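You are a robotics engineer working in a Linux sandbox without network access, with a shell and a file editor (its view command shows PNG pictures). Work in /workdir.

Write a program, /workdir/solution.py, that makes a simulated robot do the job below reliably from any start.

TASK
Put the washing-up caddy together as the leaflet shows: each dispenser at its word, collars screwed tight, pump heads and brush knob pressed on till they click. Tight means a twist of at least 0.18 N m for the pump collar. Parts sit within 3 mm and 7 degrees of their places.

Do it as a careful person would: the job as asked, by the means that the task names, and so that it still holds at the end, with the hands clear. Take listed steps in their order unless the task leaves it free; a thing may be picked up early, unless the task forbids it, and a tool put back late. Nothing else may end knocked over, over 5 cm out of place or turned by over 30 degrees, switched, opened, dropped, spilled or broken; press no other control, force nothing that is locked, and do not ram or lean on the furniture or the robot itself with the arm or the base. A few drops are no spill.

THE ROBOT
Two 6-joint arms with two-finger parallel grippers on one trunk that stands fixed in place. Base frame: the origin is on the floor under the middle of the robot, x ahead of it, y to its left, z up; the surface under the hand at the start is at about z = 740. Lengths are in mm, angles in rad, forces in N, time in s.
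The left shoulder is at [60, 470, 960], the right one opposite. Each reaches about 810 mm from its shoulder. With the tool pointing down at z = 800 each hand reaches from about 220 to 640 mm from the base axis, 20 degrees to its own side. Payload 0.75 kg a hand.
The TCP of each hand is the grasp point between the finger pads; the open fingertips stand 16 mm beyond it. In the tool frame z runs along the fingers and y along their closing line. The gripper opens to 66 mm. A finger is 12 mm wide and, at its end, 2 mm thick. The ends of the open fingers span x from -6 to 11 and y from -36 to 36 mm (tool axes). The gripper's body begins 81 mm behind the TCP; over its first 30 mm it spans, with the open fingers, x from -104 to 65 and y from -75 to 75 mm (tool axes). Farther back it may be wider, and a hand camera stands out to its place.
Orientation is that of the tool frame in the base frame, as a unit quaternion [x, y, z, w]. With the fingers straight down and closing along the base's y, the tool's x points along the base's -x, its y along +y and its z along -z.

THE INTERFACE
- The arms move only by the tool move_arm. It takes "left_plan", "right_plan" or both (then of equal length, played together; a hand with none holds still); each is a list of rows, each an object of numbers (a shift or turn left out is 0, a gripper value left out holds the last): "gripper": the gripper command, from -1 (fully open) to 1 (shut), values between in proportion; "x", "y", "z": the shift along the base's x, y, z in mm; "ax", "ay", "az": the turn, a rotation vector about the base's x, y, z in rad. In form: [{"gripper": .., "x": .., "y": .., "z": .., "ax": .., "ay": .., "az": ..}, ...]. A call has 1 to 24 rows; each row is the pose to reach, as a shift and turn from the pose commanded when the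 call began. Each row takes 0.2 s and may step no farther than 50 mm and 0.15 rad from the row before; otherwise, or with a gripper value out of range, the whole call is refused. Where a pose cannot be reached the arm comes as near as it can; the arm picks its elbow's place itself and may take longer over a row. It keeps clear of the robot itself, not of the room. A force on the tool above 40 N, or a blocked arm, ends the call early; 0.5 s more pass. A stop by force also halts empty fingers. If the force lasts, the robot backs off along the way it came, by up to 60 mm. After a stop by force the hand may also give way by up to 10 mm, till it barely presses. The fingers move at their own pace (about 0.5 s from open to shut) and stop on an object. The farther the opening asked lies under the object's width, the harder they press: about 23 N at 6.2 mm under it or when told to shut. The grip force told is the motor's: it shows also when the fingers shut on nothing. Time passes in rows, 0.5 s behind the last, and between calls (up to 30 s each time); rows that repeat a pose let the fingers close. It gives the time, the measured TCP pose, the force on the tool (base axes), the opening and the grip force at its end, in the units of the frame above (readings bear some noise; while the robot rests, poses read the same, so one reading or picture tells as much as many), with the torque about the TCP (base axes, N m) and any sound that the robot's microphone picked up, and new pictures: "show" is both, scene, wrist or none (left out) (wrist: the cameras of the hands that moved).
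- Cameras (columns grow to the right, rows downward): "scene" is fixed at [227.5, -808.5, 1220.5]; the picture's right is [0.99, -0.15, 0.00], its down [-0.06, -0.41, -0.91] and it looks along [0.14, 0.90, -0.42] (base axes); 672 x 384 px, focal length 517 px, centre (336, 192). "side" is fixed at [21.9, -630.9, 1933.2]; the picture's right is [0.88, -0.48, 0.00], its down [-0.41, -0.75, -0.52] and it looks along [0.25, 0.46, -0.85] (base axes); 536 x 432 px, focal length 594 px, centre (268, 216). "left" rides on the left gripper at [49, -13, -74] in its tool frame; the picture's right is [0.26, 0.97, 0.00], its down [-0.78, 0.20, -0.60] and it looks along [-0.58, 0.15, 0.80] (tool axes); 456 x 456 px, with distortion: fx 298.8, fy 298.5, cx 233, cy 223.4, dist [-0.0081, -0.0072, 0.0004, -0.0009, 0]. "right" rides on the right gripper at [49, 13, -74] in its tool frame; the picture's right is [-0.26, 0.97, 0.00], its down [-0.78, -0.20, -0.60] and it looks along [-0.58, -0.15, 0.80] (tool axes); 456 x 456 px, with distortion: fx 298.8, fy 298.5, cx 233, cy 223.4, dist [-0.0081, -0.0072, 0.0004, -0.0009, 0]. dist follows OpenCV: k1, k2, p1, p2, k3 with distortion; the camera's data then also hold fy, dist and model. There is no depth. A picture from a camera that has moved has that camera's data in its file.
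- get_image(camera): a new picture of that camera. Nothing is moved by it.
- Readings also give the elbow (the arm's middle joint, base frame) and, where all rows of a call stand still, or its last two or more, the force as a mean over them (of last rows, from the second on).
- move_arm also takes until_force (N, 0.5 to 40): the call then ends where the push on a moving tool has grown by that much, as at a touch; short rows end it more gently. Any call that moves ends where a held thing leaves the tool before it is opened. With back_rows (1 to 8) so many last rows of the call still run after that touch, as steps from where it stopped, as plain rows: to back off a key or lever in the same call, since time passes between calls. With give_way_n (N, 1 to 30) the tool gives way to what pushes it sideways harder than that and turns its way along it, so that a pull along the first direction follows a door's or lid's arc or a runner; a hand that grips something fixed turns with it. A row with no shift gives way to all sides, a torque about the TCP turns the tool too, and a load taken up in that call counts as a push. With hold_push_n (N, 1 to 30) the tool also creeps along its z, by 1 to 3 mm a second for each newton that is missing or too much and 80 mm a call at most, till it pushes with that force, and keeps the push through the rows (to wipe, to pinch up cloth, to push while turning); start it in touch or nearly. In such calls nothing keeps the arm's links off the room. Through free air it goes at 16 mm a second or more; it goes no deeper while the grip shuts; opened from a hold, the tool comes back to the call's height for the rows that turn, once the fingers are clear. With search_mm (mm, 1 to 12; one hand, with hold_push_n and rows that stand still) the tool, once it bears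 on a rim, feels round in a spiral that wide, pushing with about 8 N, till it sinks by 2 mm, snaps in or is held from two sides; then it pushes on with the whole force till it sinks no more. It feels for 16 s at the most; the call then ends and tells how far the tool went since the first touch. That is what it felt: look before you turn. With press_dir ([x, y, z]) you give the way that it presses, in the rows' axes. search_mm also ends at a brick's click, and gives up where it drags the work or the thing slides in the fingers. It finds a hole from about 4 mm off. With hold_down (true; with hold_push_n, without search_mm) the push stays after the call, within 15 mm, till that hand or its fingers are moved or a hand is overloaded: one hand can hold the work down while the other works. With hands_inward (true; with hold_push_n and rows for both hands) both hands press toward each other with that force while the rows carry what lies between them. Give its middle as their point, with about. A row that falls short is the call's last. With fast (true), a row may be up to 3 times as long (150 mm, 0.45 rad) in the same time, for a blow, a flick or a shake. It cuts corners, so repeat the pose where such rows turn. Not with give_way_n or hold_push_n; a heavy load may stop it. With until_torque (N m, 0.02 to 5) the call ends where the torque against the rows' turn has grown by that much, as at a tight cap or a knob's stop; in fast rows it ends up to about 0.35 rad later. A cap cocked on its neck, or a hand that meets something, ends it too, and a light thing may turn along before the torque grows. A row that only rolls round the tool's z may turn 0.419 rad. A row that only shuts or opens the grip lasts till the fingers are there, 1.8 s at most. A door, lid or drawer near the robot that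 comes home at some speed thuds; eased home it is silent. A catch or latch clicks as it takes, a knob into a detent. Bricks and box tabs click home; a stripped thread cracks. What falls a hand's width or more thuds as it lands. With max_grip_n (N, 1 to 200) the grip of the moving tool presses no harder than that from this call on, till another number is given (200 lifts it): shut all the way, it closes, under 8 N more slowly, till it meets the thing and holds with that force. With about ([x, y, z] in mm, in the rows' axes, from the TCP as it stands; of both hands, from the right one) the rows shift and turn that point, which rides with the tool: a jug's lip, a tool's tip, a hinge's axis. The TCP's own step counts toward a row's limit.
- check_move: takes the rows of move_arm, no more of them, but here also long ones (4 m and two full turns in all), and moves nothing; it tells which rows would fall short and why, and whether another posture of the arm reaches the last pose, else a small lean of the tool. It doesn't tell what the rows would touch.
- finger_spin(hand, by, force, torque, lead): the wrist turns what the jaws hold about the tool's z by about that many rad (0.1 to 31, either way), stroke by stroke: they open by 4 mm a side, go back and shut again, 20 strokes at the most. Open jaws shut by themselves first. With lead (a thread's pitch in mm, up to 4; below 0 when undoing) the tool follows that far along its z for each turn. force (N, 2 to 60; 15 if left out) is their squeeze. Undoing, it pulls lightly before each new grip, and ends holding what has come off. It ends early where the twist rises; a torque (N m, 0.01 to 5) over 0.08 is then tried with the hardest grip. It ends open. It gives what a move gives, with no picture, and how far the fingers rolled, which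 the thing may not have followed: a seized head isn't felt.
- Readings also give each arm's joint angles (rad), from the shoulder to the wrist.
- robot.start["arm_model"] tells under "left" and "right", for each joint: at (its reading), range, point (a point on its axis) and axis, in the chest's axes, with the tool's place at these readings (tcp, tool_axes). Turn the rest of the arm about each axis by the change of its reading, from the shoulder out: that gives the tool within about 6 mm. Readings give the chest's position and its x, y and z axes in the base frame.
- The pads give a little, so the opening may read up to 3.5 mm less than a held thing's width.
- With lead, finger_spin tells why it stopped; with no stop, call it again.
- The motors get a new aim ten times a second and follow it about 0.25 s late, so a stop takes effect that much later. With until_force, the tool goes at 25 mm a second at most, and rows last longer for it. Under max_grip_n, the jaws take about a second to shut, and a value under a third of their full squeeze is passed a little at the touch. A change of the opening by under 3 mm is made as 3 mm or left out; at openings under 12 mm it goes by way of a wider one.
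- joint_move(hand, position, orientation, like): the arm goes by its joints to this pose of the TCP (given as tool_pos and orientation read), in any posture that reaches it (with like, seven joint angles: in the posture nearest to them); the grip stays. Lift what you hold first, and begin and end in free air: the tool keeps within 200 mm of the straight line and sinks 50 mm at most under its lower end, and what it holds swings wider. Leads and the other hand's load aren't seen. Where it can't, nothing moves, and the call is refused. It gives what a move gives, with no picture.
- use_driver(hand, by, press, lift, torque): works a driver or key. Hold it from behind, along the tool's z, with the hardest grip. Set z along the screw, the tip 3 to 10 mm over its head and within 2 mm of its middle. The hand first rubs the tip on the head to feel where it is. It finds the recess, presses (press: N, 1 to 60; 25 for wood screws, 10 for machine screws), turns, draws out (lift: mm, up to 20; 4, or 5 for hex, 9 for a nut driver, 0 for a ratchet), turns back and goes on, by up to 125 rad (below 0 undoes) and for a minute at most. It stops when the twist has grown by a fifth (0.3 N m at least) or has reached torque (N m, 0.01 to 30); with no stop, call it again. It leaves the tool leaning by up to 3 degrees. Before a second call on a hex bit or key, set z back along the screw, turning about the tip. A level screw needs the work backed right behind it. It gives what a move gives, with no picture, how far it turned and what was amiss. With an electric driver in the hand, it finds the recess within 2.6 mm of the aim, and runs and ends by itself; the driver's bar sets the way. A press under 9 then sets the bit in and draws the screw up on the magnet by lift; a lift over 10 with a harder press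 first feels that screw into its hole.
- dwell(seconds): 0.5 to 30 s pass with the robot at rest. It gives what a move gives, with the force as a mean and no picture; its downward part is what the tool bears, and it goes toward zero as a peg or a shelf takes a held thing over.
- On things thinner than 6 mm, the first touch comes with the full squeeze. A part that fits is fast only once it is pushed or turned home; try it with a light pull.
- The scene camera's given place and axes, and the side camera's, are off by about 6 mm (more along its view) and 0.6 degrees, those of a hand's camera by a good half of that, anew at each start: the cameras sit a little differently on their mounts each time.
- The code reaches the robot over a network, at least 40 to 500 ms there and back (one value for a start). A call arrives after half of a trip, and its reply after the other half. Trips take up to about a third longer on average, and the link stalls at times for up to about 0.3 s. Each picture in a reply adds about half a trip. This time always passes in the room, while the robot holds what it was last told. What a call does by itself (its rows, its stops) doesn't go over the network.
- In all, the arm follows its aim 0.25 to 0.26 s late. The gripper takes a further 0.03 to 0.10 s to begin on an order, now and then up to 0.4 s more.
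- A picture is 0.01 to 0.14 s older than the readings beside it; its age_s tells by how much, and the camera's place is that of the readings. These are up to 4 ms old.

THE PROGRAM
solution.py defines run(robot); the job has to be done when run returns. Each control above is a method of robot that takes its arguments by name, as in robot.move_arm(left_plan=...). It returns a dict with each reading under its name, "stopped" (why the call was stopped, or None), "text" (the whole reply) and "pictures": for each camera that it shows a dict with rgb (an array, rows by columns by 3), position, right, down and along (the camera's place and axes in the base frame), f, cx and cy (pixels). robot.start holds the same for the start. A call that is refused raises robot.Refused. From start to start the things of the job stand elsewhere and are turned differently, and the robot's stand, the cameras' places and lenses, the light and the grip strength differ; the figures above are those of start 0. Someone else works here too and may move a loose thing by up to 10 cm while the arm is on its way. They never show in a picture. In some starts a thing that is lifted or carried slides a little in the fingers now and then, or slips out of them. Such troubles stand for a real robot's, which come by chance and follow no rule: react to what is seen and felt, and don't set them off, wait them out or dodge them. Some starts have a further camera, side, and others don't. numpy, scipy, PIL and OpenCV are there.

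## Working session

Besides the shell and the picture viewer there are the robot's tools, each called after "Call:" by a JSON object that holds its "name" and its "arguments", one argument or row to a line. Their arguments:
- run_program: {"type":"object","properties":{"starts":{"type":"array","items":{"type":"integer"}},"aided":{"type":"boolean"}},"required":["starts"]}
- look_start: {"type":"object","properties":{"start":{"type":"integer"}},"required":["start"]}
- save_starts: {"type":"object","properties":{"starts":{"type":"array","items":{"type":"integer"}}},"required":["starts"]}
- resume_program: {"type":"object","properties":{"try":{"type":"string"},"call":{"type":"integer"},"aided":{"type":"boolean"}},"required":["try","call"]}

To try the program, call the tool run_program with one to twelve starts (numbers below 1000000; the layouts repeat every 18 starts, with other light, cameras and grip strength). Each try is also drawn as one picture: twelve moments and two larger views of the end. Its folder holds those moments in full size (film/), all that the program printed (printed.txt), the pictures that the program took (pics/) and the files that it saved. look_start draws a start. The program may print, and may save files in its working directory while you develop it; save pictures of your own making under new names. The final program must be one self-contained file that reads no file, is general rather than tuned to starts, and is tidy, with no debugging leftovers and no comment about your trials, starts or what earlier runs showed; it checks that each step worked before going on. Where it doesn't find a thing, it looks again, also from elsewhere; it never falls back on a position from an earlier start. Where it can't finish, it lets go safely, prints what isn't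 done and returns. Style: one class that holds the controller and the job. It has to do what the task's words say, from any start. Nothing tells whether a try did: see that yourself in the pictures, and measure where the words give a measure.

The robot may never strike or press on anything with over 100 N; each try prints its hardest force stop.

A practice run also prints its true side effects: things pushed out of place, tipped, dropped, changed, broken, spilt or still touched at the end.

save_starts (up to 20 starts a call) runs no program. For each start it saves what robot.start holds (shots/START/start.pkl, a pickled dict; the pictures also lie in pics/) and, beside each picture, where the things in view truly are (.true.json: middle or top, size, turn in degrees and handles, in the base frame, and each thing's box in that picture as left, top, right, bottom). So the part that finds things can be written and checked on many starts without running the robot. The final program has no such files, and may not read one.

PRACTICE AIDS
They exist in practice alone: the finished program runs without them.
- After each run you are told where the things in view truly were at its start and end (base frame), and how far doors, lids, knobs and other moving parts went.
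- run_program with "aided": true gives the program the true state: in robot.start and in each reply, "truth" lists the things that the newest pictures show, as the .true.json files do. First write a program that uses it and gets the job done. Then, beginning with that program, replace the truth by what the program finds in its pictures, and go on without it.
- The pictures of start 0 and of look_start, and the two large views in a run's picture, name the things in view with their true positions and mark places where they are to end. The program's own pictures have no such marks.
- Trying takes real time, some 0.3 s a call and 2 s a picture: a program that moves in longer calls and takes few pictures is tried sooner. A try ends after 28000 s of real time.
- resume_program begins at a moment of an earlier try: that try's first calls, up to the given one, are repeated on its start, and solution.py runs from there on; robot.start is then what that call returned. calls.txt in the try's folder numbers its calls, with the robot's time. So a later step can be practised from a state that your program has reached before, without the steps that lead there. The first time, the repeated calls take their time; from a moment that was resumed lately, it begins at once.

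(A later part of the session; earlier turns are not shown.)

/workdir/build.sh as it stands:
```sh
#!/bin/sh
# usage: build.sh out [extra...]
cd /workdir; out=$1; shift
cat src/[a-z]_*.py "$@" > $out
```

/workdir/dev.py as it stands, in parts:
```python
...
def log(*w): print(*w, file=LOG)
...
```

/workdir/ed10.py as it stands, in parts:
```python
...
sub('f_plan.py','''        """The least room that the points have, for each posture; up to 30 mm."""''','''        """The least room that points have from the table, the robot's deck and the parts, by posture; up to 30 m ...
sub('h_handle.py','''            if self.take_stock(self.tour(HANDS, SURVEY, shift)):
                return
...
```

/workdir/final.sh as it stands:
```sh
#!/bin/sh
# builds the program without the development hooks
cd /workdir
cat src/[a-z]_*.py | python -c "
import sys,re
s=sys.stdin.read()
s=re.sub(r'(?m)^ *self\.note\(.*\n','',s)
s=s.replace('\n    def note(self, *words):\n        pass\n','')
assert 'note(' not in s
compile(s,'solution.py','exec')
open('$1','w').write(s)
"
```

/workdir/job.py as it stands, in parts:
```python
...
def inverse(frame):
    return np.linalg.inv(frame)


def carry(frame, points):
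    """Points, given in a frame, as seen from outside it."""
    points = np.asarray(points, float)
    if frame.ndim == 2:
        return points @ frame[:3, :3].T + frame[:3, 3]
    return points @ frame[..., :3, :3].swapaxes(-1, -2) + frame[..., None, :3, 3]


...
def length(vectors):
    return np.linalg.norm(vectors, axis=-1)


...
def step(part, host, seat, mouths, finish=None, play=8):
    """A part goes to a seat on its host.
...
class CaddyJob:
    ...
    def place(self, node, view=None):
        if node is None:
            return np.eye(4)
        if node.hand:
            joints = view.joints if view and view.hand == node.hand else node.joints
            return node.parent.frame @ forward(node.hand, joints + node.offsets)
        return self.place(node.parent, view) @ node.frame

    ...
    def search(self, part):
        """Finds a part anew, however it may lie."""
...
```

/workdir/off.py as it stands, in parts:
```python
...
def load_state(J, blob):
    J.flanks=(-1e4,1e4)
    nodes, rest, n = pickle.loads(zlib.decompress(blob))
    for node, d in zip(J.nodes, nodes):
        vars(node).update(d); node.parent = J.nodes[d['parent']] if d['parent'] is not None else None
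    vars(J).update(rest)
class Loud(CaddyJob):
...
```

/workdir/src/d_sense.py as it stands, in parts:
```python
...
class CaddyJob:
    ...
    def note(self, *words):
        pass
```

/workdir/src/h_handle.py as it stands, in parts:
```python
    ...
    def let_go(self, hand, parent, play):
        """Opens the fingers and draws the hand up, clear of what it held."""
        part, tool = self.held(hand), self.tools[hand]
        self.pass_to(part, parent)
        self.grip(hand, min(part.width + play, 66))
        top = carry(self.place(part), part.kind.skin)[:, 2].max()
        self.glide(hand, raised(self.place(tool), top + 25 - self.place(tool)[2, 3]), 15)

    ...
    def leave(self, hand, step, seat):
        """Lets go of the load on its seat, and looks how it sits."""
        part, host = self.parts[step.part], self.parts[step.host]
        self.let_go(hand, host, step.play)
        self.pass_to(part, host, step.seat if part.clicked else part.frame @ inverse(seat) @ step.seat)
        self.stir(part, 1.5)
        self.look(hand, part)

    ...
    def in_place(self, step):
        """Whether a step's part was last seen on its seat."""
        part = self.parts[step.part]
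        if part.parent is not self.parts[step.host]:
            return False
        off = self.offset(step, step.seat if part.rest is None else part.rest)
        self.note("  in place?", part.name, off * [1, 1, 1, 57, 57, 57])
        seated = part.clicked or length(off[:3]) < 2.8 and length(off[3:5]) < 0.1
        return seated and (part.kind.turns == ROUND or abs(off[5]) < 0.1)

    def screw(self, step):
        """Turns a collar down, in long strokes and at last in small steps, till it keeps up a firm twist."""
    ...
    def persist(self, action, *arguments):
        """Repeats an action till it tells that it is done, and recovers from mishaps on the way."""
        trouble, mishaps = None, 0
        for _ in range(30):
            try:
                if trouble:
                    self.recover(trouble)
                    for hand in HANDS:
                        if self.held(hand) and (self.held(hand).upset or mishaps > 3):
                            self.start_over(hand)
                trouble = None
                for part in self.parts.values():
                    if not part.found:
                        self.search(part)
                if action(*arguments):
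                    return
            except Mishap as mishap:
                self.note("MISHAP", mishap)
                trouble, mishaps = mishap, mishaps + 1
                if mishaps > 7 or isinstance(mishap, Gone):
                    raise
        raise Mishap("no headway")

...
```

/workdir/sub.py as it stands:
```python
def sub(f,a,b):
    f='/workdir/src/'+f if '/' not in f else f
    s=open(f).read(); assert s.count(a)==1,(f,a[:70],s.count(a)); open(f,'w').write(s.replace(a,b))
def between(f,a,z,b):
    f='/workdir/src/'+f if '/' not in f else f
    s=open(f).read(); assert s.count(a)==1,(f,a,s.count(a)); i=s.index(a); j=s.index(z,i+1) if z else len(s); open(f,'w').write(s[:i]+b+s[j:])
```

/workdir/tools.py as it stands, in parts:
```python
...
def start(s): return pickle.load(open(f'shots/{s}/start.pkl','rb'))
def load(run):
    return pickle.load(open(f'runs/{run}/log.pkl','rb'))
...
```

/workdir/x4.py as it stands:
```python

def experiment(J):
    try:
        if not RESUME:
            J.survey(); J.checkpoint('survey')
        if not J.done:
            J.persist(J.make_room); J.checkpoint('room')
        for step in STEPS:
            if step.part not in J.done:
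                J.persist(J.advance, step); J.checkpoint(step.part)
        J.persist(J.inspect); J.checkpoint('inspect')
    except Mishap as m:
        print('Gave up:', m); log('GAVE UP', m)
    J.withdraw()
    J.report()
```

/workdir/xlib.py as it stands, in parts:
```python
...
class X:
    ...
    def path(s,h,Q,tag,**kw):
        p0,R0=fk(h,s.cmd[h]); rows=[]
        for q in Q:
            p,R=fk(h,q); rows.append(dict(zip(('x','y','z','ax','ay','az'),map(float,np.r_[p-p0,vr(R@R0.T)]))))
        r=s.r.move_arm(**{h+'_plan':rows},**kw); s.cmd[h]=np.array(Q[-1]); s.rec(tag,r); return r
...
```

View /workdir/runs/036_start69/film.png

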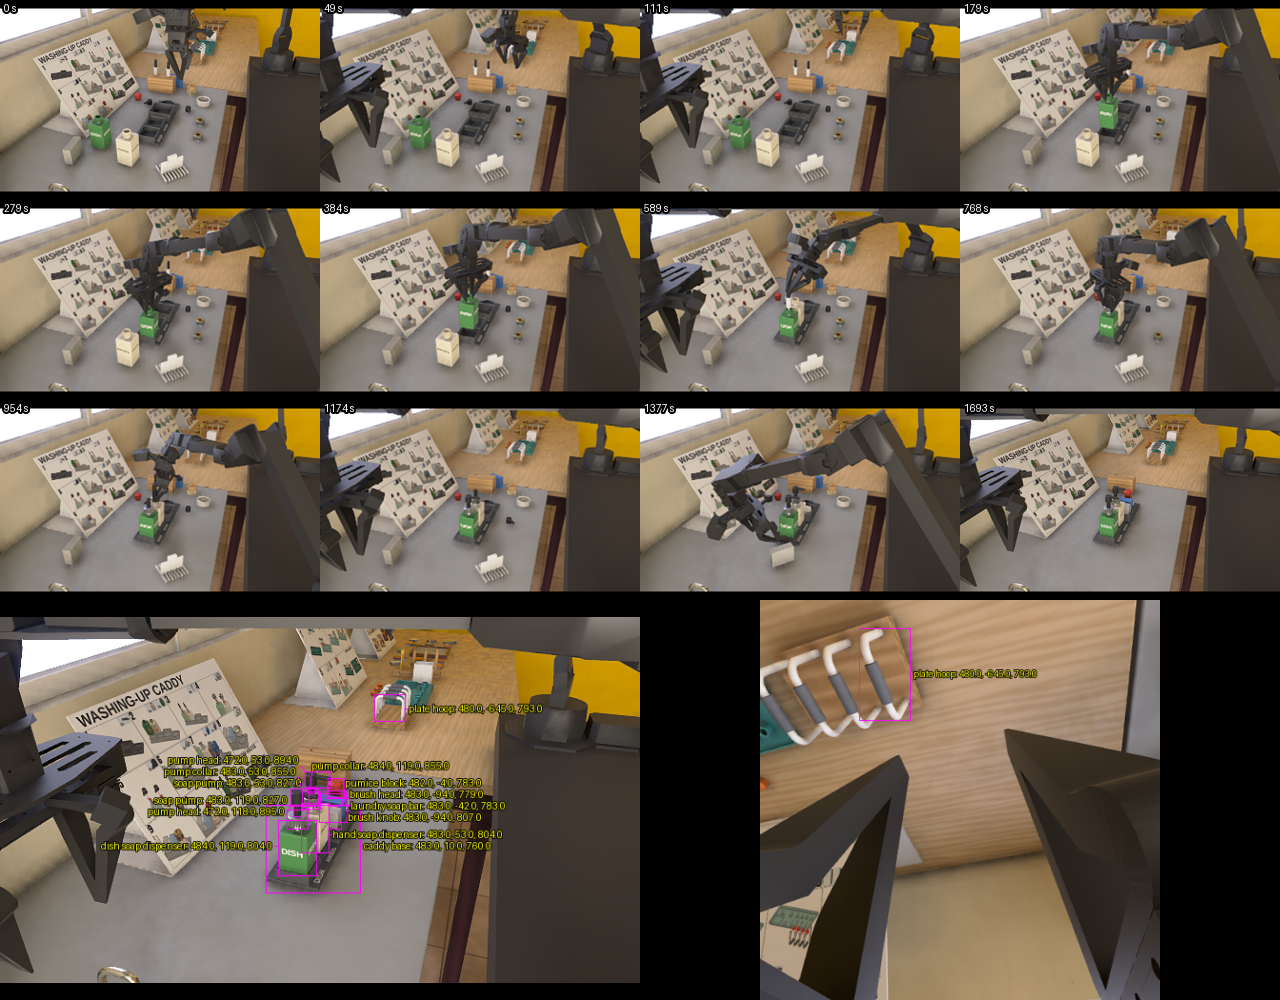

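```bash
cd /workdir; python - <<'E'
import numpy as np
T='''60|466 -67 -88|467 -100 -87|466 -82 -86|468 -119 93
61|466 0 -92|466 -34 88|466 -15 -92|464 -54 -91
62|484 15 -88|486 -18 92|485 1 -88|485 -37 92
63|501 12 -98|496 -22 82|500 -2 -98|493 -42 82
64|493 7 80|500 40 80|495 21 -99|503 61 -100
65|483 -90 -90|483 -123 -90|482 -105 89|483 -143 91
66|489 -7 90|490 26 -90|489 6 -90|491 46 91
67|496 2 -84|500 -31 96|497 -11 -84|501 -51 -84
68|533 60 -90|534 27 90|532 47 -90|533 8 90
69|483 10 -90|484 -23 -90|482 -4 89|483 -42 -90
70|516 -42 -91|515 -77 88|514 -57 -93|513 -97 -91
71|461 96 -91|461 62 -92|460 82 88|461 43 88'''
for l in T.split('\n'):
    s,*g=[np.array(p.split(),float) for p in l.split('|')]; b=g[0]
    print(int(s[0]),[np.round((complex(*p[:2])-complex(*b[:2]))*np.exp(-1j*np.radians(b[2]))-x,1) for p,x in zip(g[1:],(33.6,14.8,52.5))])
E
sed -n '/^STEPS/,/^HOLES/p' solution.py | cut -c1-140; grep -n '"grid":\|"bar":' -A5 src/b_shapes.py | cut -c1-150; for d in runs/033_start*; do grep -A1 "centred" $d/log.txt | grep -v "^--\|snap" | tr '\n' ' ' | sed 's/  */ /g' | cut -c1-0; grep "centred\|in place? [ps][uo][ma][ip]" $d/log.txt | sed 's/\[ */[/; s/  */ /g' | awk '{printf "%s%s %s %s; ", ($1=="centred"?"c":$3), "", ($1=="centred"?$2:$4), ($1=="centred"?$3:$5)}'; echo; done
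```

```text
60 [np.complex128(-0.6-0.2j), np.complex128(0.2-0.5j), np.complex128(-0.5+0.2j)]
61 [np.complex128(0.4+1.2j), np.complex128(0.2+0.5j), np.complex128(1.5-0.1j)]
62 [np.complex128(-0.6+0.8j), np.complex128(-0.8+0.5j), np.complex128(-0.5-0.8j)]
63 [np.complex128(0.8-0.2j), np.complex128(-0.8+1j), np.complex128(2.1-0.4j)]
64 [np.complex128(0.1-1.2j), np.complex128(-0.7+0.5j), np.complex128(2.4-0.5j)]
65 [np.complex128(-0.6-0j), np.complex128(0.2-1j), np.complex128(0.5-0j)]
66 [np.complex128(-0.6-1j), np.complex128(-1.8+0j), np.complex128(0.5-2j)]
67 [np.complex128(-0.4+0.5j), np.complex128(-1.8-0.4j), np.complex128(0.7-0.6j)]
68 [np.complex128(-0.6+1j), np.complex128(-1.8-1j), np.complex128(-0.5-0j)]
69 [np.complex128(-0.6+1j), np.complex128(-0.8-1j), np.complex128(-0.5-0j)]
70 [np.complex128(1.4-0.4j), np.complex128(0.2-1.7j), np.complex128(2.5-2j)]
71 [np.complex128(0.4+0.6j), np.complex128(-0.8-0.8j), np.complex128(0.5+0.9j)]
STEPS = [
    step("DISH dispenser", "base", (-108.1, 0, 10), [(21, 0)]),
    step("HANDS dispenser", "base", (-42.1, 0, 10), [(21, 0)]),
    step("first pump", "DISH dispenser", (0, 0, 108), [(98, -98), (34, -34)]),
    step("second pump", "HANDS dispenser", (0, 0, 108), [(98, -98), (34, -34)]),
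    step("first collar", "first pump", (0, 0, -4.4), [(41, 8), (24, 17)], "screw"),
    step("second collar", "second pump", (0, 0, -4.4), [(41, 8), (24, 17)], "screw"),
    step("first head", "first pump", (0, 0, 26.5), [(10.5, 0)], "press"),
    step("second head", "second pump", (0, 0, 26.5), [(10.5, 0)], "press"),
    step("grid", "base", (33.65, 0, 10), [(31, 0)]),
    step("pumice", "base", (14.8, 0, 16), [(50, 0), (25, 0)], "centre", 6),
    step("soap", "base", (52.5, 0, 16), [(50, 0), (25, 0)], "centre", 6),
    step("dish", "base", (105.6, 0, 10), [(8, 0)]),
    step("brush", "dish", (0, 0, 5), [(19, 0)]),
    step("knob", "brush", (0, 0, 36), [(12, 0)], "press"),
]
STEP_OF = {step.part: step for step in STEPS}
# The pumps cannot stand on the table; they wait in their block.
HOLES = {name: step(name, "pump block", (0, y, 109), [(61, -98)])
256:    "grid": sort(
257-        [box(33.1, 2.6, 0, 6.1, y, 0.6) for y in GRID_BARS]
258-        + [prism([(33, 37, 0), (0, 0, 0)]), box(1.9, 35.8, 5, 42.5, 0, 0.6), box(4.95, 13.8, 41.1, 55.9, 0, 1.2)],
259-        [slab(33, 37, 0, 5.6), slab(2, 35.5, 5, 42), slab(5, 14, 41, 56)],
260-        [frame_of(33, 2.6, 5, 0, y) for y in GRID_BARS] + [frame_of(5, 14, 56), frame_of(2, 35, 42)], 2,
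261-        [grip_at((0, 0, 51), 10, "x"), grip_at((0, 0, 52.5), 27.6, "y")]
--
265:    "bar": sort([box(12.5, 35.2, 0, 53.8, bevel=2)], [slab(12.5, 35, 0, 54)], [frame_of(12, 34.5, 53)], 2,
266-                [grip_at((0, y, 47), 25, "x", abs(y) / 60) for y in (-24, 0, 24)]
267-                + [grip_at((0, y, 27), 54, "z") for y in (-20, 20)], [(0, 90), (90, 90)],
268-                play=36, skews=(0, -1, 1, -2, 2), rolls=(0, -1, 1)),
269-    "dish": sort([lathe([(0, 0), (28, 0), (28, 23), (26.5, 24), (24.5, 24), (22.8, 21.6), (22.8, 5), (0, 5)])],
270-                 [drum(28, 0, 24)], [ring(28, 24), ring(22.7, 24)], ROUND, [grip_at((0, 0, 19), 56)],
--
293:    "grid": ("grid", 0.05, 0.02, -0.01),
294-    "dish": ("dish", 0.09, 0.02, -0.02),
295-    "pumice": ("bar", 0.15, 0.02, -0.04),
296-    "first head": ("head", -0.6, 0, 0.02),
297-    "second head": ("head", -0.6, 0, 0.02),
298-    "first collar": ("collar", -0.08, 0.03, -0.04),
c [0.55 -0.59; pumice [1.27 0.16; c [0.29 0.56; soap [0.22 1.09; 
c [0.4 -0.51; pumice [0.5 -0.11; c [0.56 -0.02; soap [-0.2 -0.26; 
c [-0.34 -0.31; pumice [-0.05 0.; c [-0.02 0.06; soap [0.14 0.11; 
c [1.37 0.84; c [1.08 0.34; pumice [-1.04 -0.39; c [0.05 -0.18; soap [-0.13 -1.01; 
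c [-0.59 0.32; pumice [1.09 -0.6; c [0.68 -0.09; soap [0.55 0.1; 
c [1.04 -0.11; pumice [-2.66 -0.43; c [0.53 0.06; soap [-0.33 -0.19; 
c [1.35 -0.35; pumice [1.55 -0.56; c [0.18 0.62; soap [0.96 0.35; 
c [-0.1 0.32; pumice [0.12 -0.32; c [-0.37 -0.25; soap [0.31 0.33; 
c [0.28 -0.39; pumice [0.32 0.78; c [0.5 1.25; soap [0.46 1.41; 
c [0.78 0.09; pumice [-0.81 -1.63; c [-0.24 0.8; soap [-0.24 -1.18; 
c [0.94 0.12; pumice [0.76 -0.08; c [-1.33 0.34; soap [1.36 -1.45; 
c [-0.56 -0.2; pumice [-0.3 0.08; c [0.21 -0.09; soap [-0.2 0.77; cut: invalid decreasing range
Try 'cut --help' for more information.
cut: invalid decreasing range
Try 'cut --help' for more information.
cut: invalid decreasing range
Try 'cut --help' for more information.
cut: invalid decreasing range
Try 'cut --help' for more information.
cut: invalid decreasing range
Try 'cut --help' for more information.
cut: invalid decreasing range
Try 'cut --help' for more information.
cut: invalid decreasing range
Try 'cut --help' for more information.
cut: invalid decreasing range
Try 'cut --help' for more information.
cut: invalid decreasing range
Try 'cut --help' for more information.
cut: invalid decreasing range
Try 'cut --help' for more information.
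cut: invalid decreasing range
Try 'cut --help' for more information.
cut: invalid decreasing range
Try 'cut --help' for more information.
```

```bash
cd /workdir; cat > t42.py <<'E'
from off import *
import re
E=[]
for d in sorted(glob.glob('runs/03[023]_*')):
    run=os.path.basename(d); txt=open(d+'/log.txt').read()
    if 'DROP' in txt: continue
    L=tools.load(run); R={r['n']:r for r in L}
    out=run[4:]
    for name,tn,x in (('pumice','pumice block',14.8),('soap','laundry soap bar',52.5)):
        m=re.search(rf'== {name} call (\d+)',txt)
        if not m: continue
        n=int(m.group(1))
        J=Loud(Record(start=dict(L[0],pictures=L[0]['pictures']))) if L[0]['clock']<.5 else None
        if J is None: continue
        load_state(J,open(f'{d}/ck/{n}.pkl','rb').read())
        p=J.parts[name]; f=inverse(J.place(J.parts['base']))@J.place(p)
        est=carry(f,[0,0,27])[:2]-[x,0]
        T={}
        for r in L[:n+1]:
            for t in r.get('truth') or []: T[t['name']]=t
        b,t=T['caddy base'],T[tn]
        z=(complex(*t['centre'][:2])-complex(*b['centre'][:2]))*np.exp(-1j*np.radians(b['yaw']))-x
        if abs(z)>6: continue
        E.append((name,*est,z.real,z.imag)); out+=f'  {name} est {est.round(1)} true {np.round([z.real,z.imag],1)}'
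    if max(abs(np.array(E[-1][1:])).max(),abs(np.array(E[-2][1:])).max())>1.8: print(out)
for name in ('pumice','soap'):
    A=np.array([e[1:] for e in E if e[0]==name]); print(name,len(A),'mean',A.mean(0),'sd',A.std(0),'diff mean',(A[:,2:]-A[:,:2]).mean(0),'sd',(A[:,2:]-A[:,:2]).std(0))
E
export OMP_NUM_THREADS=1 OPENBLAS_NUM_THREADS=1; python t42.py
```

```text
start20  pumice est [-0.2  0. ] true [-0.8  1.2]  soap est [0.2 0. ] true [1.5 1.9]
start27  pumice est [-0.2 -0. ] true [0.2 1.1]  soap est [ 0.2 -0. ] true [-2.2  1. ]
start29  pumice est [-0.2 -0. ] true [ 0.2 -0. ]  soap est [ 0.2 -0. ] true [-1.5  2. ]
start37  pumice est [-0.  0.] true [0.2 2. ]  soap est [0. 0.] true [ 0.5 -0. ]
start38
start51  pumice est [-0.  0.] true [-0.8 -0. ]  soap est [0. 0.] true [-0.5 -2. ]
start54  pumice est [ 0. -0.] true [ 2.2 -0.2]  soap est [ 0. -0.] true [0.6 0.3]
pumice 34 mean [-0.06 -0.    0.11  0.15] sd [0.09 0.   0.89 0.64] diff mean [0.17 0.15] sd [0.87 0.64]
soap 34 mean [ 0.06 -0.    0.24  0.1 ] sd [0.09 0.   0.81 0.96] diff mean [0.18 0.1 ] sd [0.83 0.96]
```

```bash
cd /workdir; cat > t42.py <<'E'
import tools,glob,os,re,numpy as np
np.set_printoptions(suppress=True,linewidth=200,precision=2)
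E=[]
for d in sorted(glob.glob('runs/03[023]_*')):
    run=os.path.basename(d); txt=open(d+'/log.txt').read()
    if 'DROP' in txt: continue
    L=tools.load(run)
    for name,tn,x in (('pumice','pumice block',14.8),('soap','laundry soap bar',52.5)):
        m=re.search(rf'== {name} call (\d+)',txt)
        if not m: continue
        n=int(m.group(1)); pre=txt[:m.start()]
        vec=lambda s:np.array(s.split(),float)
        est=vec(re.findall(rf'in place\? {name} \[(.*)\]',pre)[-1]); cen=vec(re.findall(r'centred \[(.*)\]',pre)[-1])
        see=re.findall(rf'see {name} (\[.*?\]) (\[.*?\])',pre)[-1]; plan=re.findall(rf'plan {name} (\w+) \S+ tilt (\S+)',pre)[-1]
        T={}
        for r in L[:n+1]:
            for t in r.get('truth') or []: T[t['name']]=t
        b,t=T['caddy base'],T[tn]
        z=(complex(*t['centre'][:2])-complex(*b['centre'][:2]))*np.exp(-1j*np.radians(b['yaw']))-x
        if abs(z)>6: continue
        mid=est[:2]+27*np.radians([est[4],-est[3]])
        E.append((*cen[:2],*est[:2],*mid,z.real,z.imag))
        if max(abs(z),np.hypot(*est[:2]))>1.7: print(run[4:],name,'cen',cen[:5].round(1),'est',est[:5].round(1),'true',np.round([z.real,z.imag],1),*see,*plan)
A=np.array(E); print(len(A))
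for k,n in enumerate(('centred','after','after mid')):
    D=A[:,6:]-A[:,2*k:2*k+2]; print(n,'sd',A[:,2*k:2*k+2].std(0),'miss sd',D.std(0),'corr',[np.corrcoef(A[:,6+j],A[:,2*k+j])[0,1].round(2) for j in (0,1)])
print('true sd',A[:,6:].std(0))
E
python t42.py
```

```text
Traceback (most recent call last):
  File "/workdir/t42.py", line 13, in <module>
    est=vec(re.findall(rf'in place\? {name} \[(.*)\]',pre)[-1]); cen=vec(re.findall(r'centred \[(.*)\]',pre)[-1])
                                                                         ~~~~~~~~~~~~~~~~~~~~~~~~~~~~~~~~~~~^^^^
IndexError: list index out of range
```

```bash
cd /workdir; sed -i "s/cen=vec(re.findall(r'centred \\\\\[(.\*)\\\\\]',pre)\[-1\])/cen=vec(re.findall(r'(?:centred|seen|seated) \\\\[(.*)\\\\]',pre)[-1])/" t42.py; python t42.py
```

```text
start20 soap cen [ 0.6  1.  -0.3  0.2 -0. ] est [ 0.5  1.  -0.1  0.3 -0. ] true [1.5 1.9] [0.88] [93] left 10
start22 pumice cen [-0.9 -0.2  1.3  0.1  0.1] est [-1.3 -0.8  0.8 -0.8  0.3] true [-1.8 -0.1] [0.73] [108] right -30
start26 soap cen [ 1.2 -0.8 -1.1 -0.2 -0.3] est [ 1.2 -0.6 -1.  -0.2 -0.5] true [ 1.5 -0.9] [0.92] [110] right -15
start27 soap cen [ 2.9 -1.6  1.4 -0.1 -0.8] est [-2.2  1.1  0.4  0.2  0.4] true [-2.2  1. ] [0.87] [77] right 30
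start29 soap cen [-2.   1.8  1.2  0.6  0.3] est [-2.   1.6  0.4  0.   0.2] true [-1.5  2. ] [0.81] [66] right 45
start31 pumice cen [-1.   1.7  0.   0.4  0.3] est [-1.3  0.8 -0.3 -0.4  0.4] true [-1.7  0.6] [0.74] [112] right -30
start34 soap cen [-0.8  1.4  0.5  0.3  0.3] est [-0.9  1.6  0.1  0.5  0.4] true [-0.5  0.9] [0.89] [89] right 30
start37 pumice cen [ 0.3 -1.3  1.9 -0.5  0.3] est [-0.6  0.1  1.7 -0.2  0.2] true [0.2 2. ] [0.8] [109] left -30
start51 soap cen [ 0.  -0.2  0.2 -0.  -0.2] est [-0.1 -1.   0.2 -0.4 -0. ] true [-0.5 -2. ] [0.64] [105] right -20
start53 pumice cen [ 1.  -0.1  0.3 -0.2 -1.3] est [-2.7 -0.4  0.2  0.2  1.6] true [-0.8 -0.8] [0.9] [94] left -30
start54 pumice cen [ 1.4 -0.4  0.2 -0.3 -0.3] est [ 1.6 -0.6 -0.4 -0.4 -0.2] true [ 2.2 -0.2] [0.86] [116] right -30
start57 pumice cen [ 0.8  0.1  0.8  0.4 -0.4] est [-0.8 -1.6  0.7 -0.5 -0.4] true [-0.8 -1. ] [0.65] [107] right -30
start58 soap cen [-1.3  0.3  1.   0.   0.5] est [ 1.4 -1.4  0.2 -0.3 -0.6] true [ 0.7 -1.3] [0.83] [91] right 15
68
centred sd [0.77 0.7 ] miss sd [1.14 0.95] corr [np.float64(0.01), np.float64(0.22)]
after sd [0.86 0.75] miss sd [0.48 0.61] corr [np.float64(0.84), np.float64(0.7)]
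after mid sd [0.76 0.67] miss sd [0.42 0.57] corr [np.float64(0.87), np.float64(0.72)]
true sd [0.85 0.82]
```

```bash
cd /workdir; grep -n "^class Node" -A9 src/d_sense.py; grep -n "clicked" src/d_sense.py; python - <<'E'
from sub import *
between('h_handle.py','''        seated = part.clicked or length(off[:3]) < 2.8''','''        return seated and''','''        seated = part.clicked or length(off[:3]) < 2.8 and length(off[3:5]) < 0.1
        if step.finish == "centre" and part.tries < 3:
            seated &= length((off[:3] + np.cross(off[3:], part.kind.shape.middle))[:2]) < 1.9
''')
sub('h_handle.py','''        """Whether a step's part was last seen on its seat."""''','''        """Whether a step's part was last seen on its seat; one that has room there should be well in the middle."""''')
sub('h_handle.py','''        self.let_go(hand, host, step.play)
''','''        self.let_go(hand, host, step.play)
        part.tries += 1
''')
sub('h_handle.py','''                self.note("MISHAP", mishap)
''','''                self.note("MISHAP", mishap)
                print("Mishap:", mishap)
''')
E
```

```text
33:class Node:
34-    """Something whose pose the filter holds, relative to a parent or to the room."""
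35-
36-    def __init__(self, slot, frame, parent=None, **more):
37-        self.slot, self.frame, self.parent = slot, frame, parent
38-        self.hand = self.rest = None
39-        vars(self).update(more)
40-
41-
42-class CaddyJob:
48:                                          found=False, upset=False, clicked=False)
```

```bash
cd /workdir; sed -i 's/found=False, upset=False, clicked=False)/found=False, upset=False, clicked=False, tries=0)/' src/d_sense.py; cat > x8.py <<'E'

class DevJob(DevJob):
    def in_place(self, step):
        ok = CaddyJob.in_place(self, step)
        if step.finish == "centre" and self.parts[step.part].tries == 1:
            log('FORCED', step.part); return False
        return ok
E
cat x4.py >> x8.py; ./build.sh solution.py dev.py xc.py x8.py; python -c "compile(open('solution.py').read(),'s','exec')"; grep -n "def in_place" -A13 src/h_handle.py
```

```text
233:    def in_place(self, step):
234-        """Whether a step's part was last seen on its seat; one that has room there should be well in the middle."""
235-        part = self.parts[step.part]
236-        if part.parent is not self.parts[step.host]:
237-            return False
238-        off = self.offset(step, step.seat if part.rest is None else part.rest)
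239-        self.note("  in place?", part.name, off * [1, 1, 1, 57, 57, 57])
240-        seated = part.clicked or length(off[:3]) < 2.8 and length(off[3:5]) < 0.1
241-        if step.finish == "centre" and part.tries < 3:
242-            seated &= length((off[:3] + np.cross(off[3:], part.kind.shape.middle))[:2]) < 1.9
243-        return seated and (part.kind.turns == ROUND or abs(off[5]) < 0.1)
244-
245-    def screw(self, step):
246-        """Turns a collar down, in long strokes and at last in small steps, till it keeps up a firm twist."""
```

Call:
{"name": "run_program", "arguments": {
  "starts": [69,70,64,63],
  "aided": true
}}

```text
start 69: the program ran to its end; ended at 1804 s after 838 calls; force stops 0; side effects: none; picture: runs/037_start69/film.png
truly, at the start (base frame, mm): caddy base middle [483.0, 10.0, 760.0], turned -90.0 degrees; dish soap dispenser middle [620.0, 197.0, 794.0], turned -91.0 degrees; soap pump middle [525.0, -245.0, 819.0], turned -90.0 degrees; hand soap dispenser middle [506.0, 236.0, 794.0], turned -96.0 degrees; soap pump middle [585.0, -245.0, 819.0], turned -90.0 degrees; drain grid middle [370.0, 237.0, 768.0], turned -45.0 degrees; pumice block middle [668.0, 277.0, 767.0], turned 7.0 degrees; laundry soap bar middle [504.0, -312.0, 767.0], turned 66.0 degrees; brush dish middle [348.0, -176.0, 752.0], turned -176.0 degrees; brush head middle [415.0, -260.0, 764.0], turned -114.0 degrees; pump collar middle [326.0, 65.0, 748.0], turned -4.0 degrees; pump head middle [393.0, -88.0, 750.0], turned -162.0 degrees; pump collar middle [334.0, -26.0, 748.0], turned -61.0 degrees; pump head middle [567.0, -92.0, 750.0], turned 158.0 degrees; brush knob middle [623.0, -120.0, 756.0], turned -145.0 degrees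; plate hoop middle [480.0, -685.0, 793.0], turned -90.0 degrees
truly, at the end (base frame, mm): caddy base middle [483.0, 10.0, 760.0], turned -90.0 degrees; dish soap dispenser middle [484.0, 118.0, 804.0], turned -90.0 degrees; soap pump middle [484.0, 52.0, 827.0], turned -119.0 degrees; hand soap dispenser middle [484.0, 52.0, 804.0], turned -90.0 degrees; soap pump middle [484.0, 118.0, 827.0], turned -125.0 degrees; drain grid middle [484.0, -23.0, 778.0], turned -90.0 degrees; pumice block middle [482.0, -4.0, 783.0], turned -90.0 degrees; laundry soap bar middle [483.0, -43.0, 783.0], turned -89.0 degrees; brush dish middle [483.0, -95.0, 762.0], turned -158.0 degrees; brush head middle [484.0, -95.0, 779.0], turned -83.0 degrees; pump collar middle [484.0, 52.0, 855.0], turned 118.0 degrees; pump head middle [472.0, 118.0, 895.0], turned -89.0 degrees; pump collar middle [484.0, 118.0, 855.0], turned 124.0 degrees; pump head middle [472.0, 52.0, 895.0], turned -92.0 degrees; brush knob middle [484.0, -95.0, 807.0], turned -96.0 degrees; plate hoop middle [480.0, -645.0, 793.0], turned -90.0 degrees
Mishap: stopped in row 6 (right hand): the held thing left the tool; the commanded pose is now the measured one
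Mishap: stopped in row 1 (right hand): the held thing left the tool; the commanded pose is now the measured one
Mishap: the dish is not where it was
The caddy is put together.

start 70: the program ran to its end; ended at 1396 s after 789 calls; force stops 0; side effects: none; picture: runs/037_start70/film.png
truly, at the start (base frame, mm): caddy base middle [516.0, -42.0, 760.0], turned -91.0 degrees; dish soap dispenser middle [651.0, 167.0, 794.0], turned 73.0 degrees; soap pump middle [614.0, -282.0, 819.0], turned -119.0 degrees; hand soap dispenser middle [486.0, 176.0, 794.0], turned -57.0 degrees; soap pump middle [666.0, -311.0, 819.0], turned -119.0 degrees; drain grid middle [411.0, 276.0, 768.0], turned 177.0 degrees; pumice block middle [575.0, 269.0, 767.0], turned 150.0 degrees; laundry soap bar middle [645.0, -95.0, 767.0], turned -87.0 degrees; brush dish middle [458.0, -235.0, 752.0], turned 81.0 degrees; brush head middle [359.0, -241.0, 764.0], turned 1.0 degrees; pump collar middle [348.0, 105.0, 748.0], turned -5.0 degrees; pump head middle [419.0, -56.0, 750.0], turned 144.0 degrees; pump collar middle [431.0, 71.0, 748.0], turned -6.0 degrees; pump head middle [418.0, -142.0, 750.0], turned 28.0 degrees; brush knob middle [638.0, -191.0, 756.0], turned -40.0 degrees; plate hoop middle [530.0, -695.0, 793.0], turned -90.0 degrees
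truly, at the end (base frame, mm): caddy base middle [516.0, -42.0, 760.0], turned -91.0 degrees; dish soap dispenser middle [519.0, 65.0, 804.0], turned 89.0 degrees; soap pump middle [519.0, 66.0, 827.0], turned -166.0 degrees; hand soap dispenser middle [518.0, -1.0, 804.0], turned -91.0 degrees; soap pump middle [517.0, -1.0, 827.0], turned -123.0 degrees; drain grid middle [516.0, -75.0, 778.0], turned 89.0 degrees; pumice block middle [516.0, -56.0, 783.0], turned -90.0 degrees; laundry soap bar middle [515.0, -95.0, 783.0], turned -91.0 degrees; brush dish middle [515.0, -148.0, 762.0], turned 124.0 degrees; brush head middle [516.0, -147.0, 779.0], turned 15.0 degrees; pump collar middle [519.0, 65.0, 855.0], turned 100.0 degrees; pump head middle [505.0, -1.0, 895.0], turned -90.0 degrees; pump collar middle [518.0, -1.0, 855.0], turned 158.0 degrees; pump head middle [507.0, 66.0, 895.0], turned -93.0 degrees; brush knob middle [516.0, -147.0, 807.0], turned 48.0 degrees; plate hoop middle [530.0, -695.0, 793.0], turned -90.0 degrees
The caddy is put together.

start 64: the program ran to its end; ended at 1491 s after 852 calls; force stops 0; side effects: none; picture: runs/037_start64/film.png
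truly, at the start (base frame, mm): caddy base middle [493.0, 7.0, 760.0], turned 80.0 degrees; dish soap dispenser middle [565.0, 403.0, 794.0], turned -67.0 degrees; soap pump middle [501.0, -234.0, 819.0], turned -88.0 degrees; hand soap dispenser middle [485.0, 352.0, 794.0], turned -94.0 degrees; soap pump middle [561.0, -232.0, 819.0], turned -88.0 degrees; drain grid middle [329.0, 319.0, 768.0], turned -121.0 degrees; pumice block middle [557.0, 311.0, 767.0], turned -168.0 degrees; laundry soap bar middle [614.0, -121.0, 767.0], turned 58.0 degrees; brush dish middle [367.0, -150.0, 752.0], turned 26.0 degrees; brush head middle [346.0, -243.0, 764.0], turned 15.0 degrees; pump collar middle [318.0, 186.0, 748.0], turned -67.0 degrees; pump head middle [383.0, 83.0, 750.0], turned -124.0 degrees; pump collar middle [383.0, 185.0, 748.0], turned -74.0 degrees; pump head middle [343.0, -64.0, 750.0], turned 43.0 degrees; brush knob middle [615.0, -23.0, 756.0], turned 30.0 degrees; link tube middle [409.0, 521.0, 771.0], turned -90.0 degrees
truly, at the end (base frame, mm): caddy base middle [493.0, 7.0, 760.0], turned 81.0 degrees; dish soap dispenser middle [475.0, -100.0, 804.0], turned 171.0 degrees; soap pump middle [486.0, -34.0, 827.0], turned -79.0 degrees; hand soap dispenser middle [486.0, -34.0, 804.0], turned 171.0 degrees; soap pump middle [475.0, -100.0, 827.0], turned -81.0 degrees; drain grid middle [500.0, 40.0, 778.0], turned 81.0 degrees; pumice block middle [495.0, 20.0, 783.0], turned -100.0 degrees; laundry soap bar middle [501.0, 59.0, 783.0], turned -100.0 degrees; brush dish middle [511.0, 111.0, 762.0], turned 5.0 degrees; brush head middle [512.0, 111.0, 779.0], turned 36.0 degrees; pump collar middle [475.0, -100.0, 855.0], turned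 46.0 degrees; pump head middle [498.0, -36.0, 894.0], turned 80.0 degrees; pump collar middle [486.0, -34.0, 855.0], turned -6.0 degrees; pump head middle [487.0, -102.0, 894.0], turned 79.0 degrees; brush knob middle [512.0, 111.0, 807.0], turned 6.0 degrees; filter spout middle [546.0, 526.0, 812.0], turned -90.0 degrees
Mishap: the dish is not where it was
The caddy is put together.

start 63: the program ran to its end; ended at 1395 s after 713 calls; force stops 0; side effects: none; picture: runs/037_start63/film.png
truly, at the start (base frame, mm): caddy base middle [500.0, 12.0, 760.0], turned -98.0 degrees; dish soap dispenser middle [479.0, 322.0, 794.0], turned -156.0 degrees; soap pump middle [498.0, -234.0, 819.0], turned -119.0 degrees; hand soap dispenser middle [608.0, 141.0, 794.0], turned -86.0 degrees; soap pump middle [551.0, -263.0, 819.0], turned -119.0 degrees; drain grid middle [353.0, 360.0, 768.0], turned -83.0 degrees; pumice block middle [521.0, 212.0, 767.0], turned -108.0 degrees; laundry soap bar middle [628.0, -136.0, 767.0], turned 86.0 degrees; brush dish middle [374.0, -148.0, 752.0], turned 116.0 degrees; brush head middle [368.0, -256.0, 764.0], turned -94.0 degrees; pump collar middle [345.0, 138.0, 748.0], turned -144.0 degrees; pump head middle [334.0, -10.0, 750.0], turned -89.0 degrees; pump collar middle [376.0, 73.0, 748.0], turned -60.0 degrees; pump head middle [309.0, -69.0, 750.0], turned 102.0 degrees; brush knob middle [625.0, 25.0, 756.0], turned 46.0 degrees; pump block middle [525.0, -248.0, 776.0], turned -119.0 degrees
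truly, at the end (base frame, mm): caddy base middle [501.0, 12.0, 760.0], turned -98.0 degrees; dish soap dispenser middle [516.0, 119.0, 804.0], turned 171.0 degrees; soap pump middle [516.0, 119.0, 827.0], turned -24.0 degrees; hand soap dispenser middle [507.0, 54.0, 804.0], turned -99.0 degrees; soap pump middle [506.0, 54.0, 827.0], turned -142.0 degrees; drain grid middle [497.0, -21.0, 778.0], turned 82.0 degrees; pumice block middle [498.0, -1.0, 783.0], turned -98.0 degrees; laundry soap bar middle [493.0, -40.0, 783.0], turned 82.0 degrees; brush dish middle [486.0, -92.0, 762.0], turned 153.0 degrees; brush head middle [487.0, -91.0, 779.0], turned -101.0 degrees; pump collar middle [516.0, 119.0, 855.0], turned 106.0 degrees; pump head middle [504.0, 121.0, 894.0], turned -99.0 degrees; pump collar middle [507.0, 54.0, 855.0], turned 170.0 degrees; pump head middle [495.0, 56.0, 894.0], turned -99.0 degrees; brush knob middle [487.0, -91.0, 807.0], turned -51.0 degrees; plate hoop middle [480.0, -645.0, 793.0], turned -90.0 degrees
The caddy is put together.
```

```bash
cd /workdir; ./final.sh solution.py; for s in 69 70 64 63; do echo "-- $s"; sed -n '/^== grid/,/^== soap/p' runs/037_start$s/log.txt | grep "^plan\|centred\|in place\|MISHAP\|!!" | sed 's/  */ /g; s/slant.*spot//' | cut -c1-80; done; echo; sed -n '/^== room/,/^== HANDS/p' runs/037_start69/log.txt | grep -v snap | sed 's/  */ /g' | cut -c1-110 | head -50; sed -n '/^== soap/,/^== dish/p' runs/037_start69/log.txt | grep -v "snap\|see " | sed 's/  */ /g' | cut -c1-130
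```

```text
-- 69
plan pumice left 7.2 tilt 30  [320. -70.] relay False
plan pumice right 3.6 tilt -30  None relay False
 centred [ 1.63 0.62 0.07 0.34 -0.31 0.2 ]
 centred [ 0.69 -0.84 0.62 -0.19 -0.39 0.17]
 in place? pumice [ 0.4 -1.04 -0.02 -0.42 -0.15 -0.06]
plan pumice right 5.4 tilt -30  None relay False
 centred [ 0.36 -1.29 1.06 0.08 -0.21 0.17]
 in place? pumice [ 0.7 -0.8 -0.44 -0.13 -0.12 0.38]
plan soap right 3.2 tilt -15  None relay False
 centred [ 1.2 -0.4 -0.49 -0.67 -0.31 0.26]
 in place? soap [ 1.37 -0.45 -0.96 -0.49 -0.51 0.27]
plan soap right 4.5 tilt 5  None relay False
 !! 608 move_arm stopped in row 6 (right hand): the held thing left the tool; th
MISHAP stopped in row 6 (right hand): the held thing left the tool; the commande
 in place? soap [ 1.55 0.8 0.06 -0.28 0.22 -0.67]
plan soap right 4.4 tilt 10  None relay False
 !! 633 move_arm stopped in row 1 (right hand): the held thing left the tool; th
MISHAP stopped in row 1 (right hand): the held thing left the tool; the commande
 in place? soap [ 2.08 0.11 0.09 -0.43 0.26 -0.07]
plan soap right 4.3 tilt 10  None relay False
 centred [ 1.46 -1.16 0.39 -0.66 -0.55 -0.94]
 centred [ 0.51 -0.57 0.38 -0.57 -0.39 0.28]
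 in place? soap [ 0.32 -0.36 0.37 -0.41 -0.05 0.55]
-- 70
plan pumice left 5.3 tilt 5  [340. -10.] relay False
plan pumice right 3.7 tilt -30  None relay False
 centred [-0.39 0.77 0.81 0.46 0.28 0.54]
 in place? pumice [ 1.39 -1.07 0.08 -0.59 0.01 0.33]
plan pumice right 5.8 tilt -30  None relay False
 centred [ 1.14 0.69 1.35 0.55 -0.79 1.11]
 in place? pumice [ 1.59 -0.45 -0.08 0.43 -0.96 1.6 ]
plan soap right 4.6 tilt 30  None relay False
 centred [ 1.23 0.85 1.44 0.03 -0.04 0.24]
 in place? soap [0.98 0.38 0.89 0.07 0.1 0.48]
plan soap right 3.9 tilt 5  None relay False
 centred [ 0.08 -0.33 0.26 -0.43 0.13 -0.23]
 in place? soap [ 0. -0.74 0.57 -0.41 0.01 -0.24]
-- 64
plan pumice left 3.7 tilt -30  None relay False
 centred [-0.1 0.27 0.72 0.31 -0.4 -0.99]
 in place? pumice [-0.04 0.68 -0.02 0.7 -0.22 -0.51]
plan pumice left 6.4 tilt 40  None relay False
 centred [-0.53 0.95 0.59 0.6 -0.57 -0.6 ]
 in place? pumice [-0.75 1.14 0.51 0.51 -0.05 -0.66]
plan soap left 2.6 tilt 5  None relay False
 centred [-1.44 -1.86 0.44 -0.67 0.36 0.38]
 centred [-1.22 -0.24 -0.1 -0.13 0.32 -0.05]
 in place? soap [ 1.13 0.57 0.43 0.27 -0.19 -0.1 ]
plan soap left 3.7 tilt 5  None relay False
 centred [-0.07 1.09 0.19 0.41 -0.01 -0. ]
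 in place? soap [ 0.09 1.55 0.49 0.44 -0.12 -0.14]
-- 63
plan pumice left 5.2 tilt -30  None relay False
 centred [ 0.71 0.26 0.98 -0.25 0.01 -0.15]
 in place? pumice [-1.1 -0.86 0.13 0. 0.51 0.18]
plan pumice left 5.8 tilt -30  None relay False
 centred [-0.4 -0.1 1.32 0.35 -0.06 0.19]
 in place? pumice [-1.05 -0.89 0.22 0. 0.46 1.17]
plan soap right 3.9 tilt 30  None relay False
 centred [-0.95 0.53 0.39 0.39 0.33 0.36]
 in place? soap [ 0.86 -0.21 0.25 -0.23 0.2 0.42]
plan soap right 4.8 tilt -20  None relay False
 centred [ 2.29 -1.55 -1.15 -0.45 -0.36 -0.17]
 centred [ 0.14 0.21 1.23 -0.19 -0.31 0. ]
 in place? soap [ 0.5 -0.46 0.4 -0.18 -0.52 -0.08]

== room call 37 t=80.8 cpu=43
plan DISH dispenser left 0.4 tilt 20 slant [-0. -0. -0.] spot None relay False
 see DISH dispenser [0.59 0.58 0.59] [123] [-0.06 0.32 -0.45 0.07 0.3 0.63]
 see DISH dispenser [0.66] [146] [-0.81 -0.03 0.18 0.12 0.17 -0.44]
 grasp miss [ 0.1 0.2 -2.84 0.23 0.01 -0. ]
 width 23.0 24 32.9
 see DISH dispenser [0.61] [147] [-0.57 0.35 -0.56 0.21 0.46 -0.13]
 easiest 0.20434241071573428
 see DISH dispenser [0.68] [146] [ 0.12 -0.21 0.18 -0.09 -0.07 -0.13]
 see base [0.67] [241] [ 0.07 -0.02 -0.4 0.02 0.02 -0.14]
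 see DISH dispenser [0.66] [146] [-0.1 -0.12 0.02 -0.06 0.05 -0.02]
 see base [0.65] [264] [ 0.27 0.6 -0.5 0.07 -0.06 -0.06]
 off [-1.64 2.46 3.21 -0.12 0.48 0.02]
 see DISH dispenser [0.65] [146] [-0.07 0.01 0.05 0.01 0.03 -0.06]
 see base [0.64] [263] [ 0.18 0.14 -0.03 0. -0.05 0.02]
 off [ 0.34 -0.33 1.67 -0.02 -0.18 -0.28]
 entered 0 [ 0.04 0.46 -3.85 0.44 0.25 -0.07]
 seated [-0.56 -0.37 0.51 0.01 0.04 0.18]
 see DISH dispenser [0.61] [147] [-1.09 0.64 0.19 0.34 0.52 -0.21]
 see base [0.59 0.6 ] [294] [-0.07 0.36 -0.15 0.05 0.04 0.01]
 seen [-0.29 -0.34 0.41 0.01 0.34 0.09]
 see base [0.65] [272] [ 0.41 -0.21 -0.02 -0.01 -0.05 0.01]
 see DISH dispenser [0.69] [143] [-0.42 -1.55 0.31 -0.78 0.17 0.04]
 in place? DISH dispenser [-0.06 -1.8 0.67 -1.07 0.17 0.13]
== DISH dispenser call 64 t=161.4 cpu=45
plan HANDS dispenser left 0.3 tilt 15 slant [0. 0. 0.] spot None relay False
 see HANDS dispenser [0.59 0.58 0.58] [129] [-0.33 -0.09 -0.31 0.18 0.21 0.12]
 see HANDS dispenser [0.69] [167] [ 0.09 -0.16 0.18 0.25 -0.06 0.02]
 grasp miss [ 0.11 -0.59 -1.34 0.08 0.17 0.54]
 width 22.6 24 33.3
 see HANDS dispenser [0.79] [164] [ 0.37 0.18 0.1 0.12 -0.24 0.37]
 easiest 0.16548770451947126
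 see HANDS dispenser [0.74] [163] [-0.2 -0.01 0.06 0.01 0.05 -0.03]
 see base [0.64] [268, 67] [-0.31 0.59 -0.18 0.03 -0.07 0.01]
 see HANDS dispenser [0.74] [162] [-0.18 -0.06 0.01 -0.01 0.09 0.02]
 see base [0.66] [277, 68] [-0.21 0.06 -0.06 0.04 -0.02 0.05]
 off [-0.88 1.29 0.24 0.37 0.12 -0.22]
 entered 0 [-0.12 0.35 -4.6 0.33 0.28 -0.29]
 seated [-0.35 -0.09 1.07 -0.16 -0.07 0.17]
 see HANDS dispenser [0.72] [130] [-0.27 0.03 -0.02 0.04 0.16 0.03]
 see base [0.71] [278, 55] [ 0.31 0.14 0.18 0.09 -0.09 -0. ]
 seen [-0.64 0.25 0.91 -0.06 0.12 0.22]
 see base [0.69] [273, 65] [-0.2 -0.31 -0.02 -0.01 -0.01 0.07]
 see HANDS dispenser [0.68] [141] [-0.1 -0.31 -0.08 -0.43 0.48 0.23]
 in place? HANDS dispenser [-0.35 -0.94 0.83 -0.53 0.4 0.45]
== HANDS dispenser call 87 t=203.6 cpu=47
== soap call 720 t=1565.8 cpu=252
plan dish right 1.4 tilt 0 slant [0. 0. 0.] spot None relay False
MISHAP the dish is not where it was
 trials dish [(0.63, 200, 0), (0.62, 197, 0), (0.11, -22, 0)] [ 335.11 -261.05 752.02]
 trials dish [(0.6, 179, 0), (0.59, 174, 0), (0.05, -49, 0)] [ 335.22 -260.83 752. ]
dish 0.6
plan dish right 1.6 tilt 0 slant [0. 0. 0.] spot None relay False
 grasp miss [-0.92 -0.65 -0.56 -0.13 -0.19 0.19]
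 width 54.2 56 33.1
 easiest 1.1785711441491684
 off [-1.31 0.11 1.54 -0.23 -0.24 0.23]
 entered 0 [-0.26 -0.99 -5.53 -0.76 -0.59 0.3 ]
 seated [-0.43 0.68 0.73 0.02 0.09 0.25]
 seen [-0.54 0.49 0.64 0.22 0.22 0.17]
 in place? dish [-0.71 0.22 0.76 0.14 0.25 0.15]
== dish call 771 t=1668.0 cpu=260
```

```bash
cd /workdir; ./final.sh solution.py; awk 'length>120' solution.py; grep -c "note\|DevJob" solution.py; grep -n "note" solution.py; md5sum solution.py; cp solution.py final_v2.py
```

```text
2
2071:        """Backs the hand off after a mishap, and notes what has gone astray."""
2121:        """Looks over the caddy from several sides; turns back a head that is askew, and notes what is astray."""
c0e44b71f5b33dbb7c21badd8a011d3f  solution.py
```

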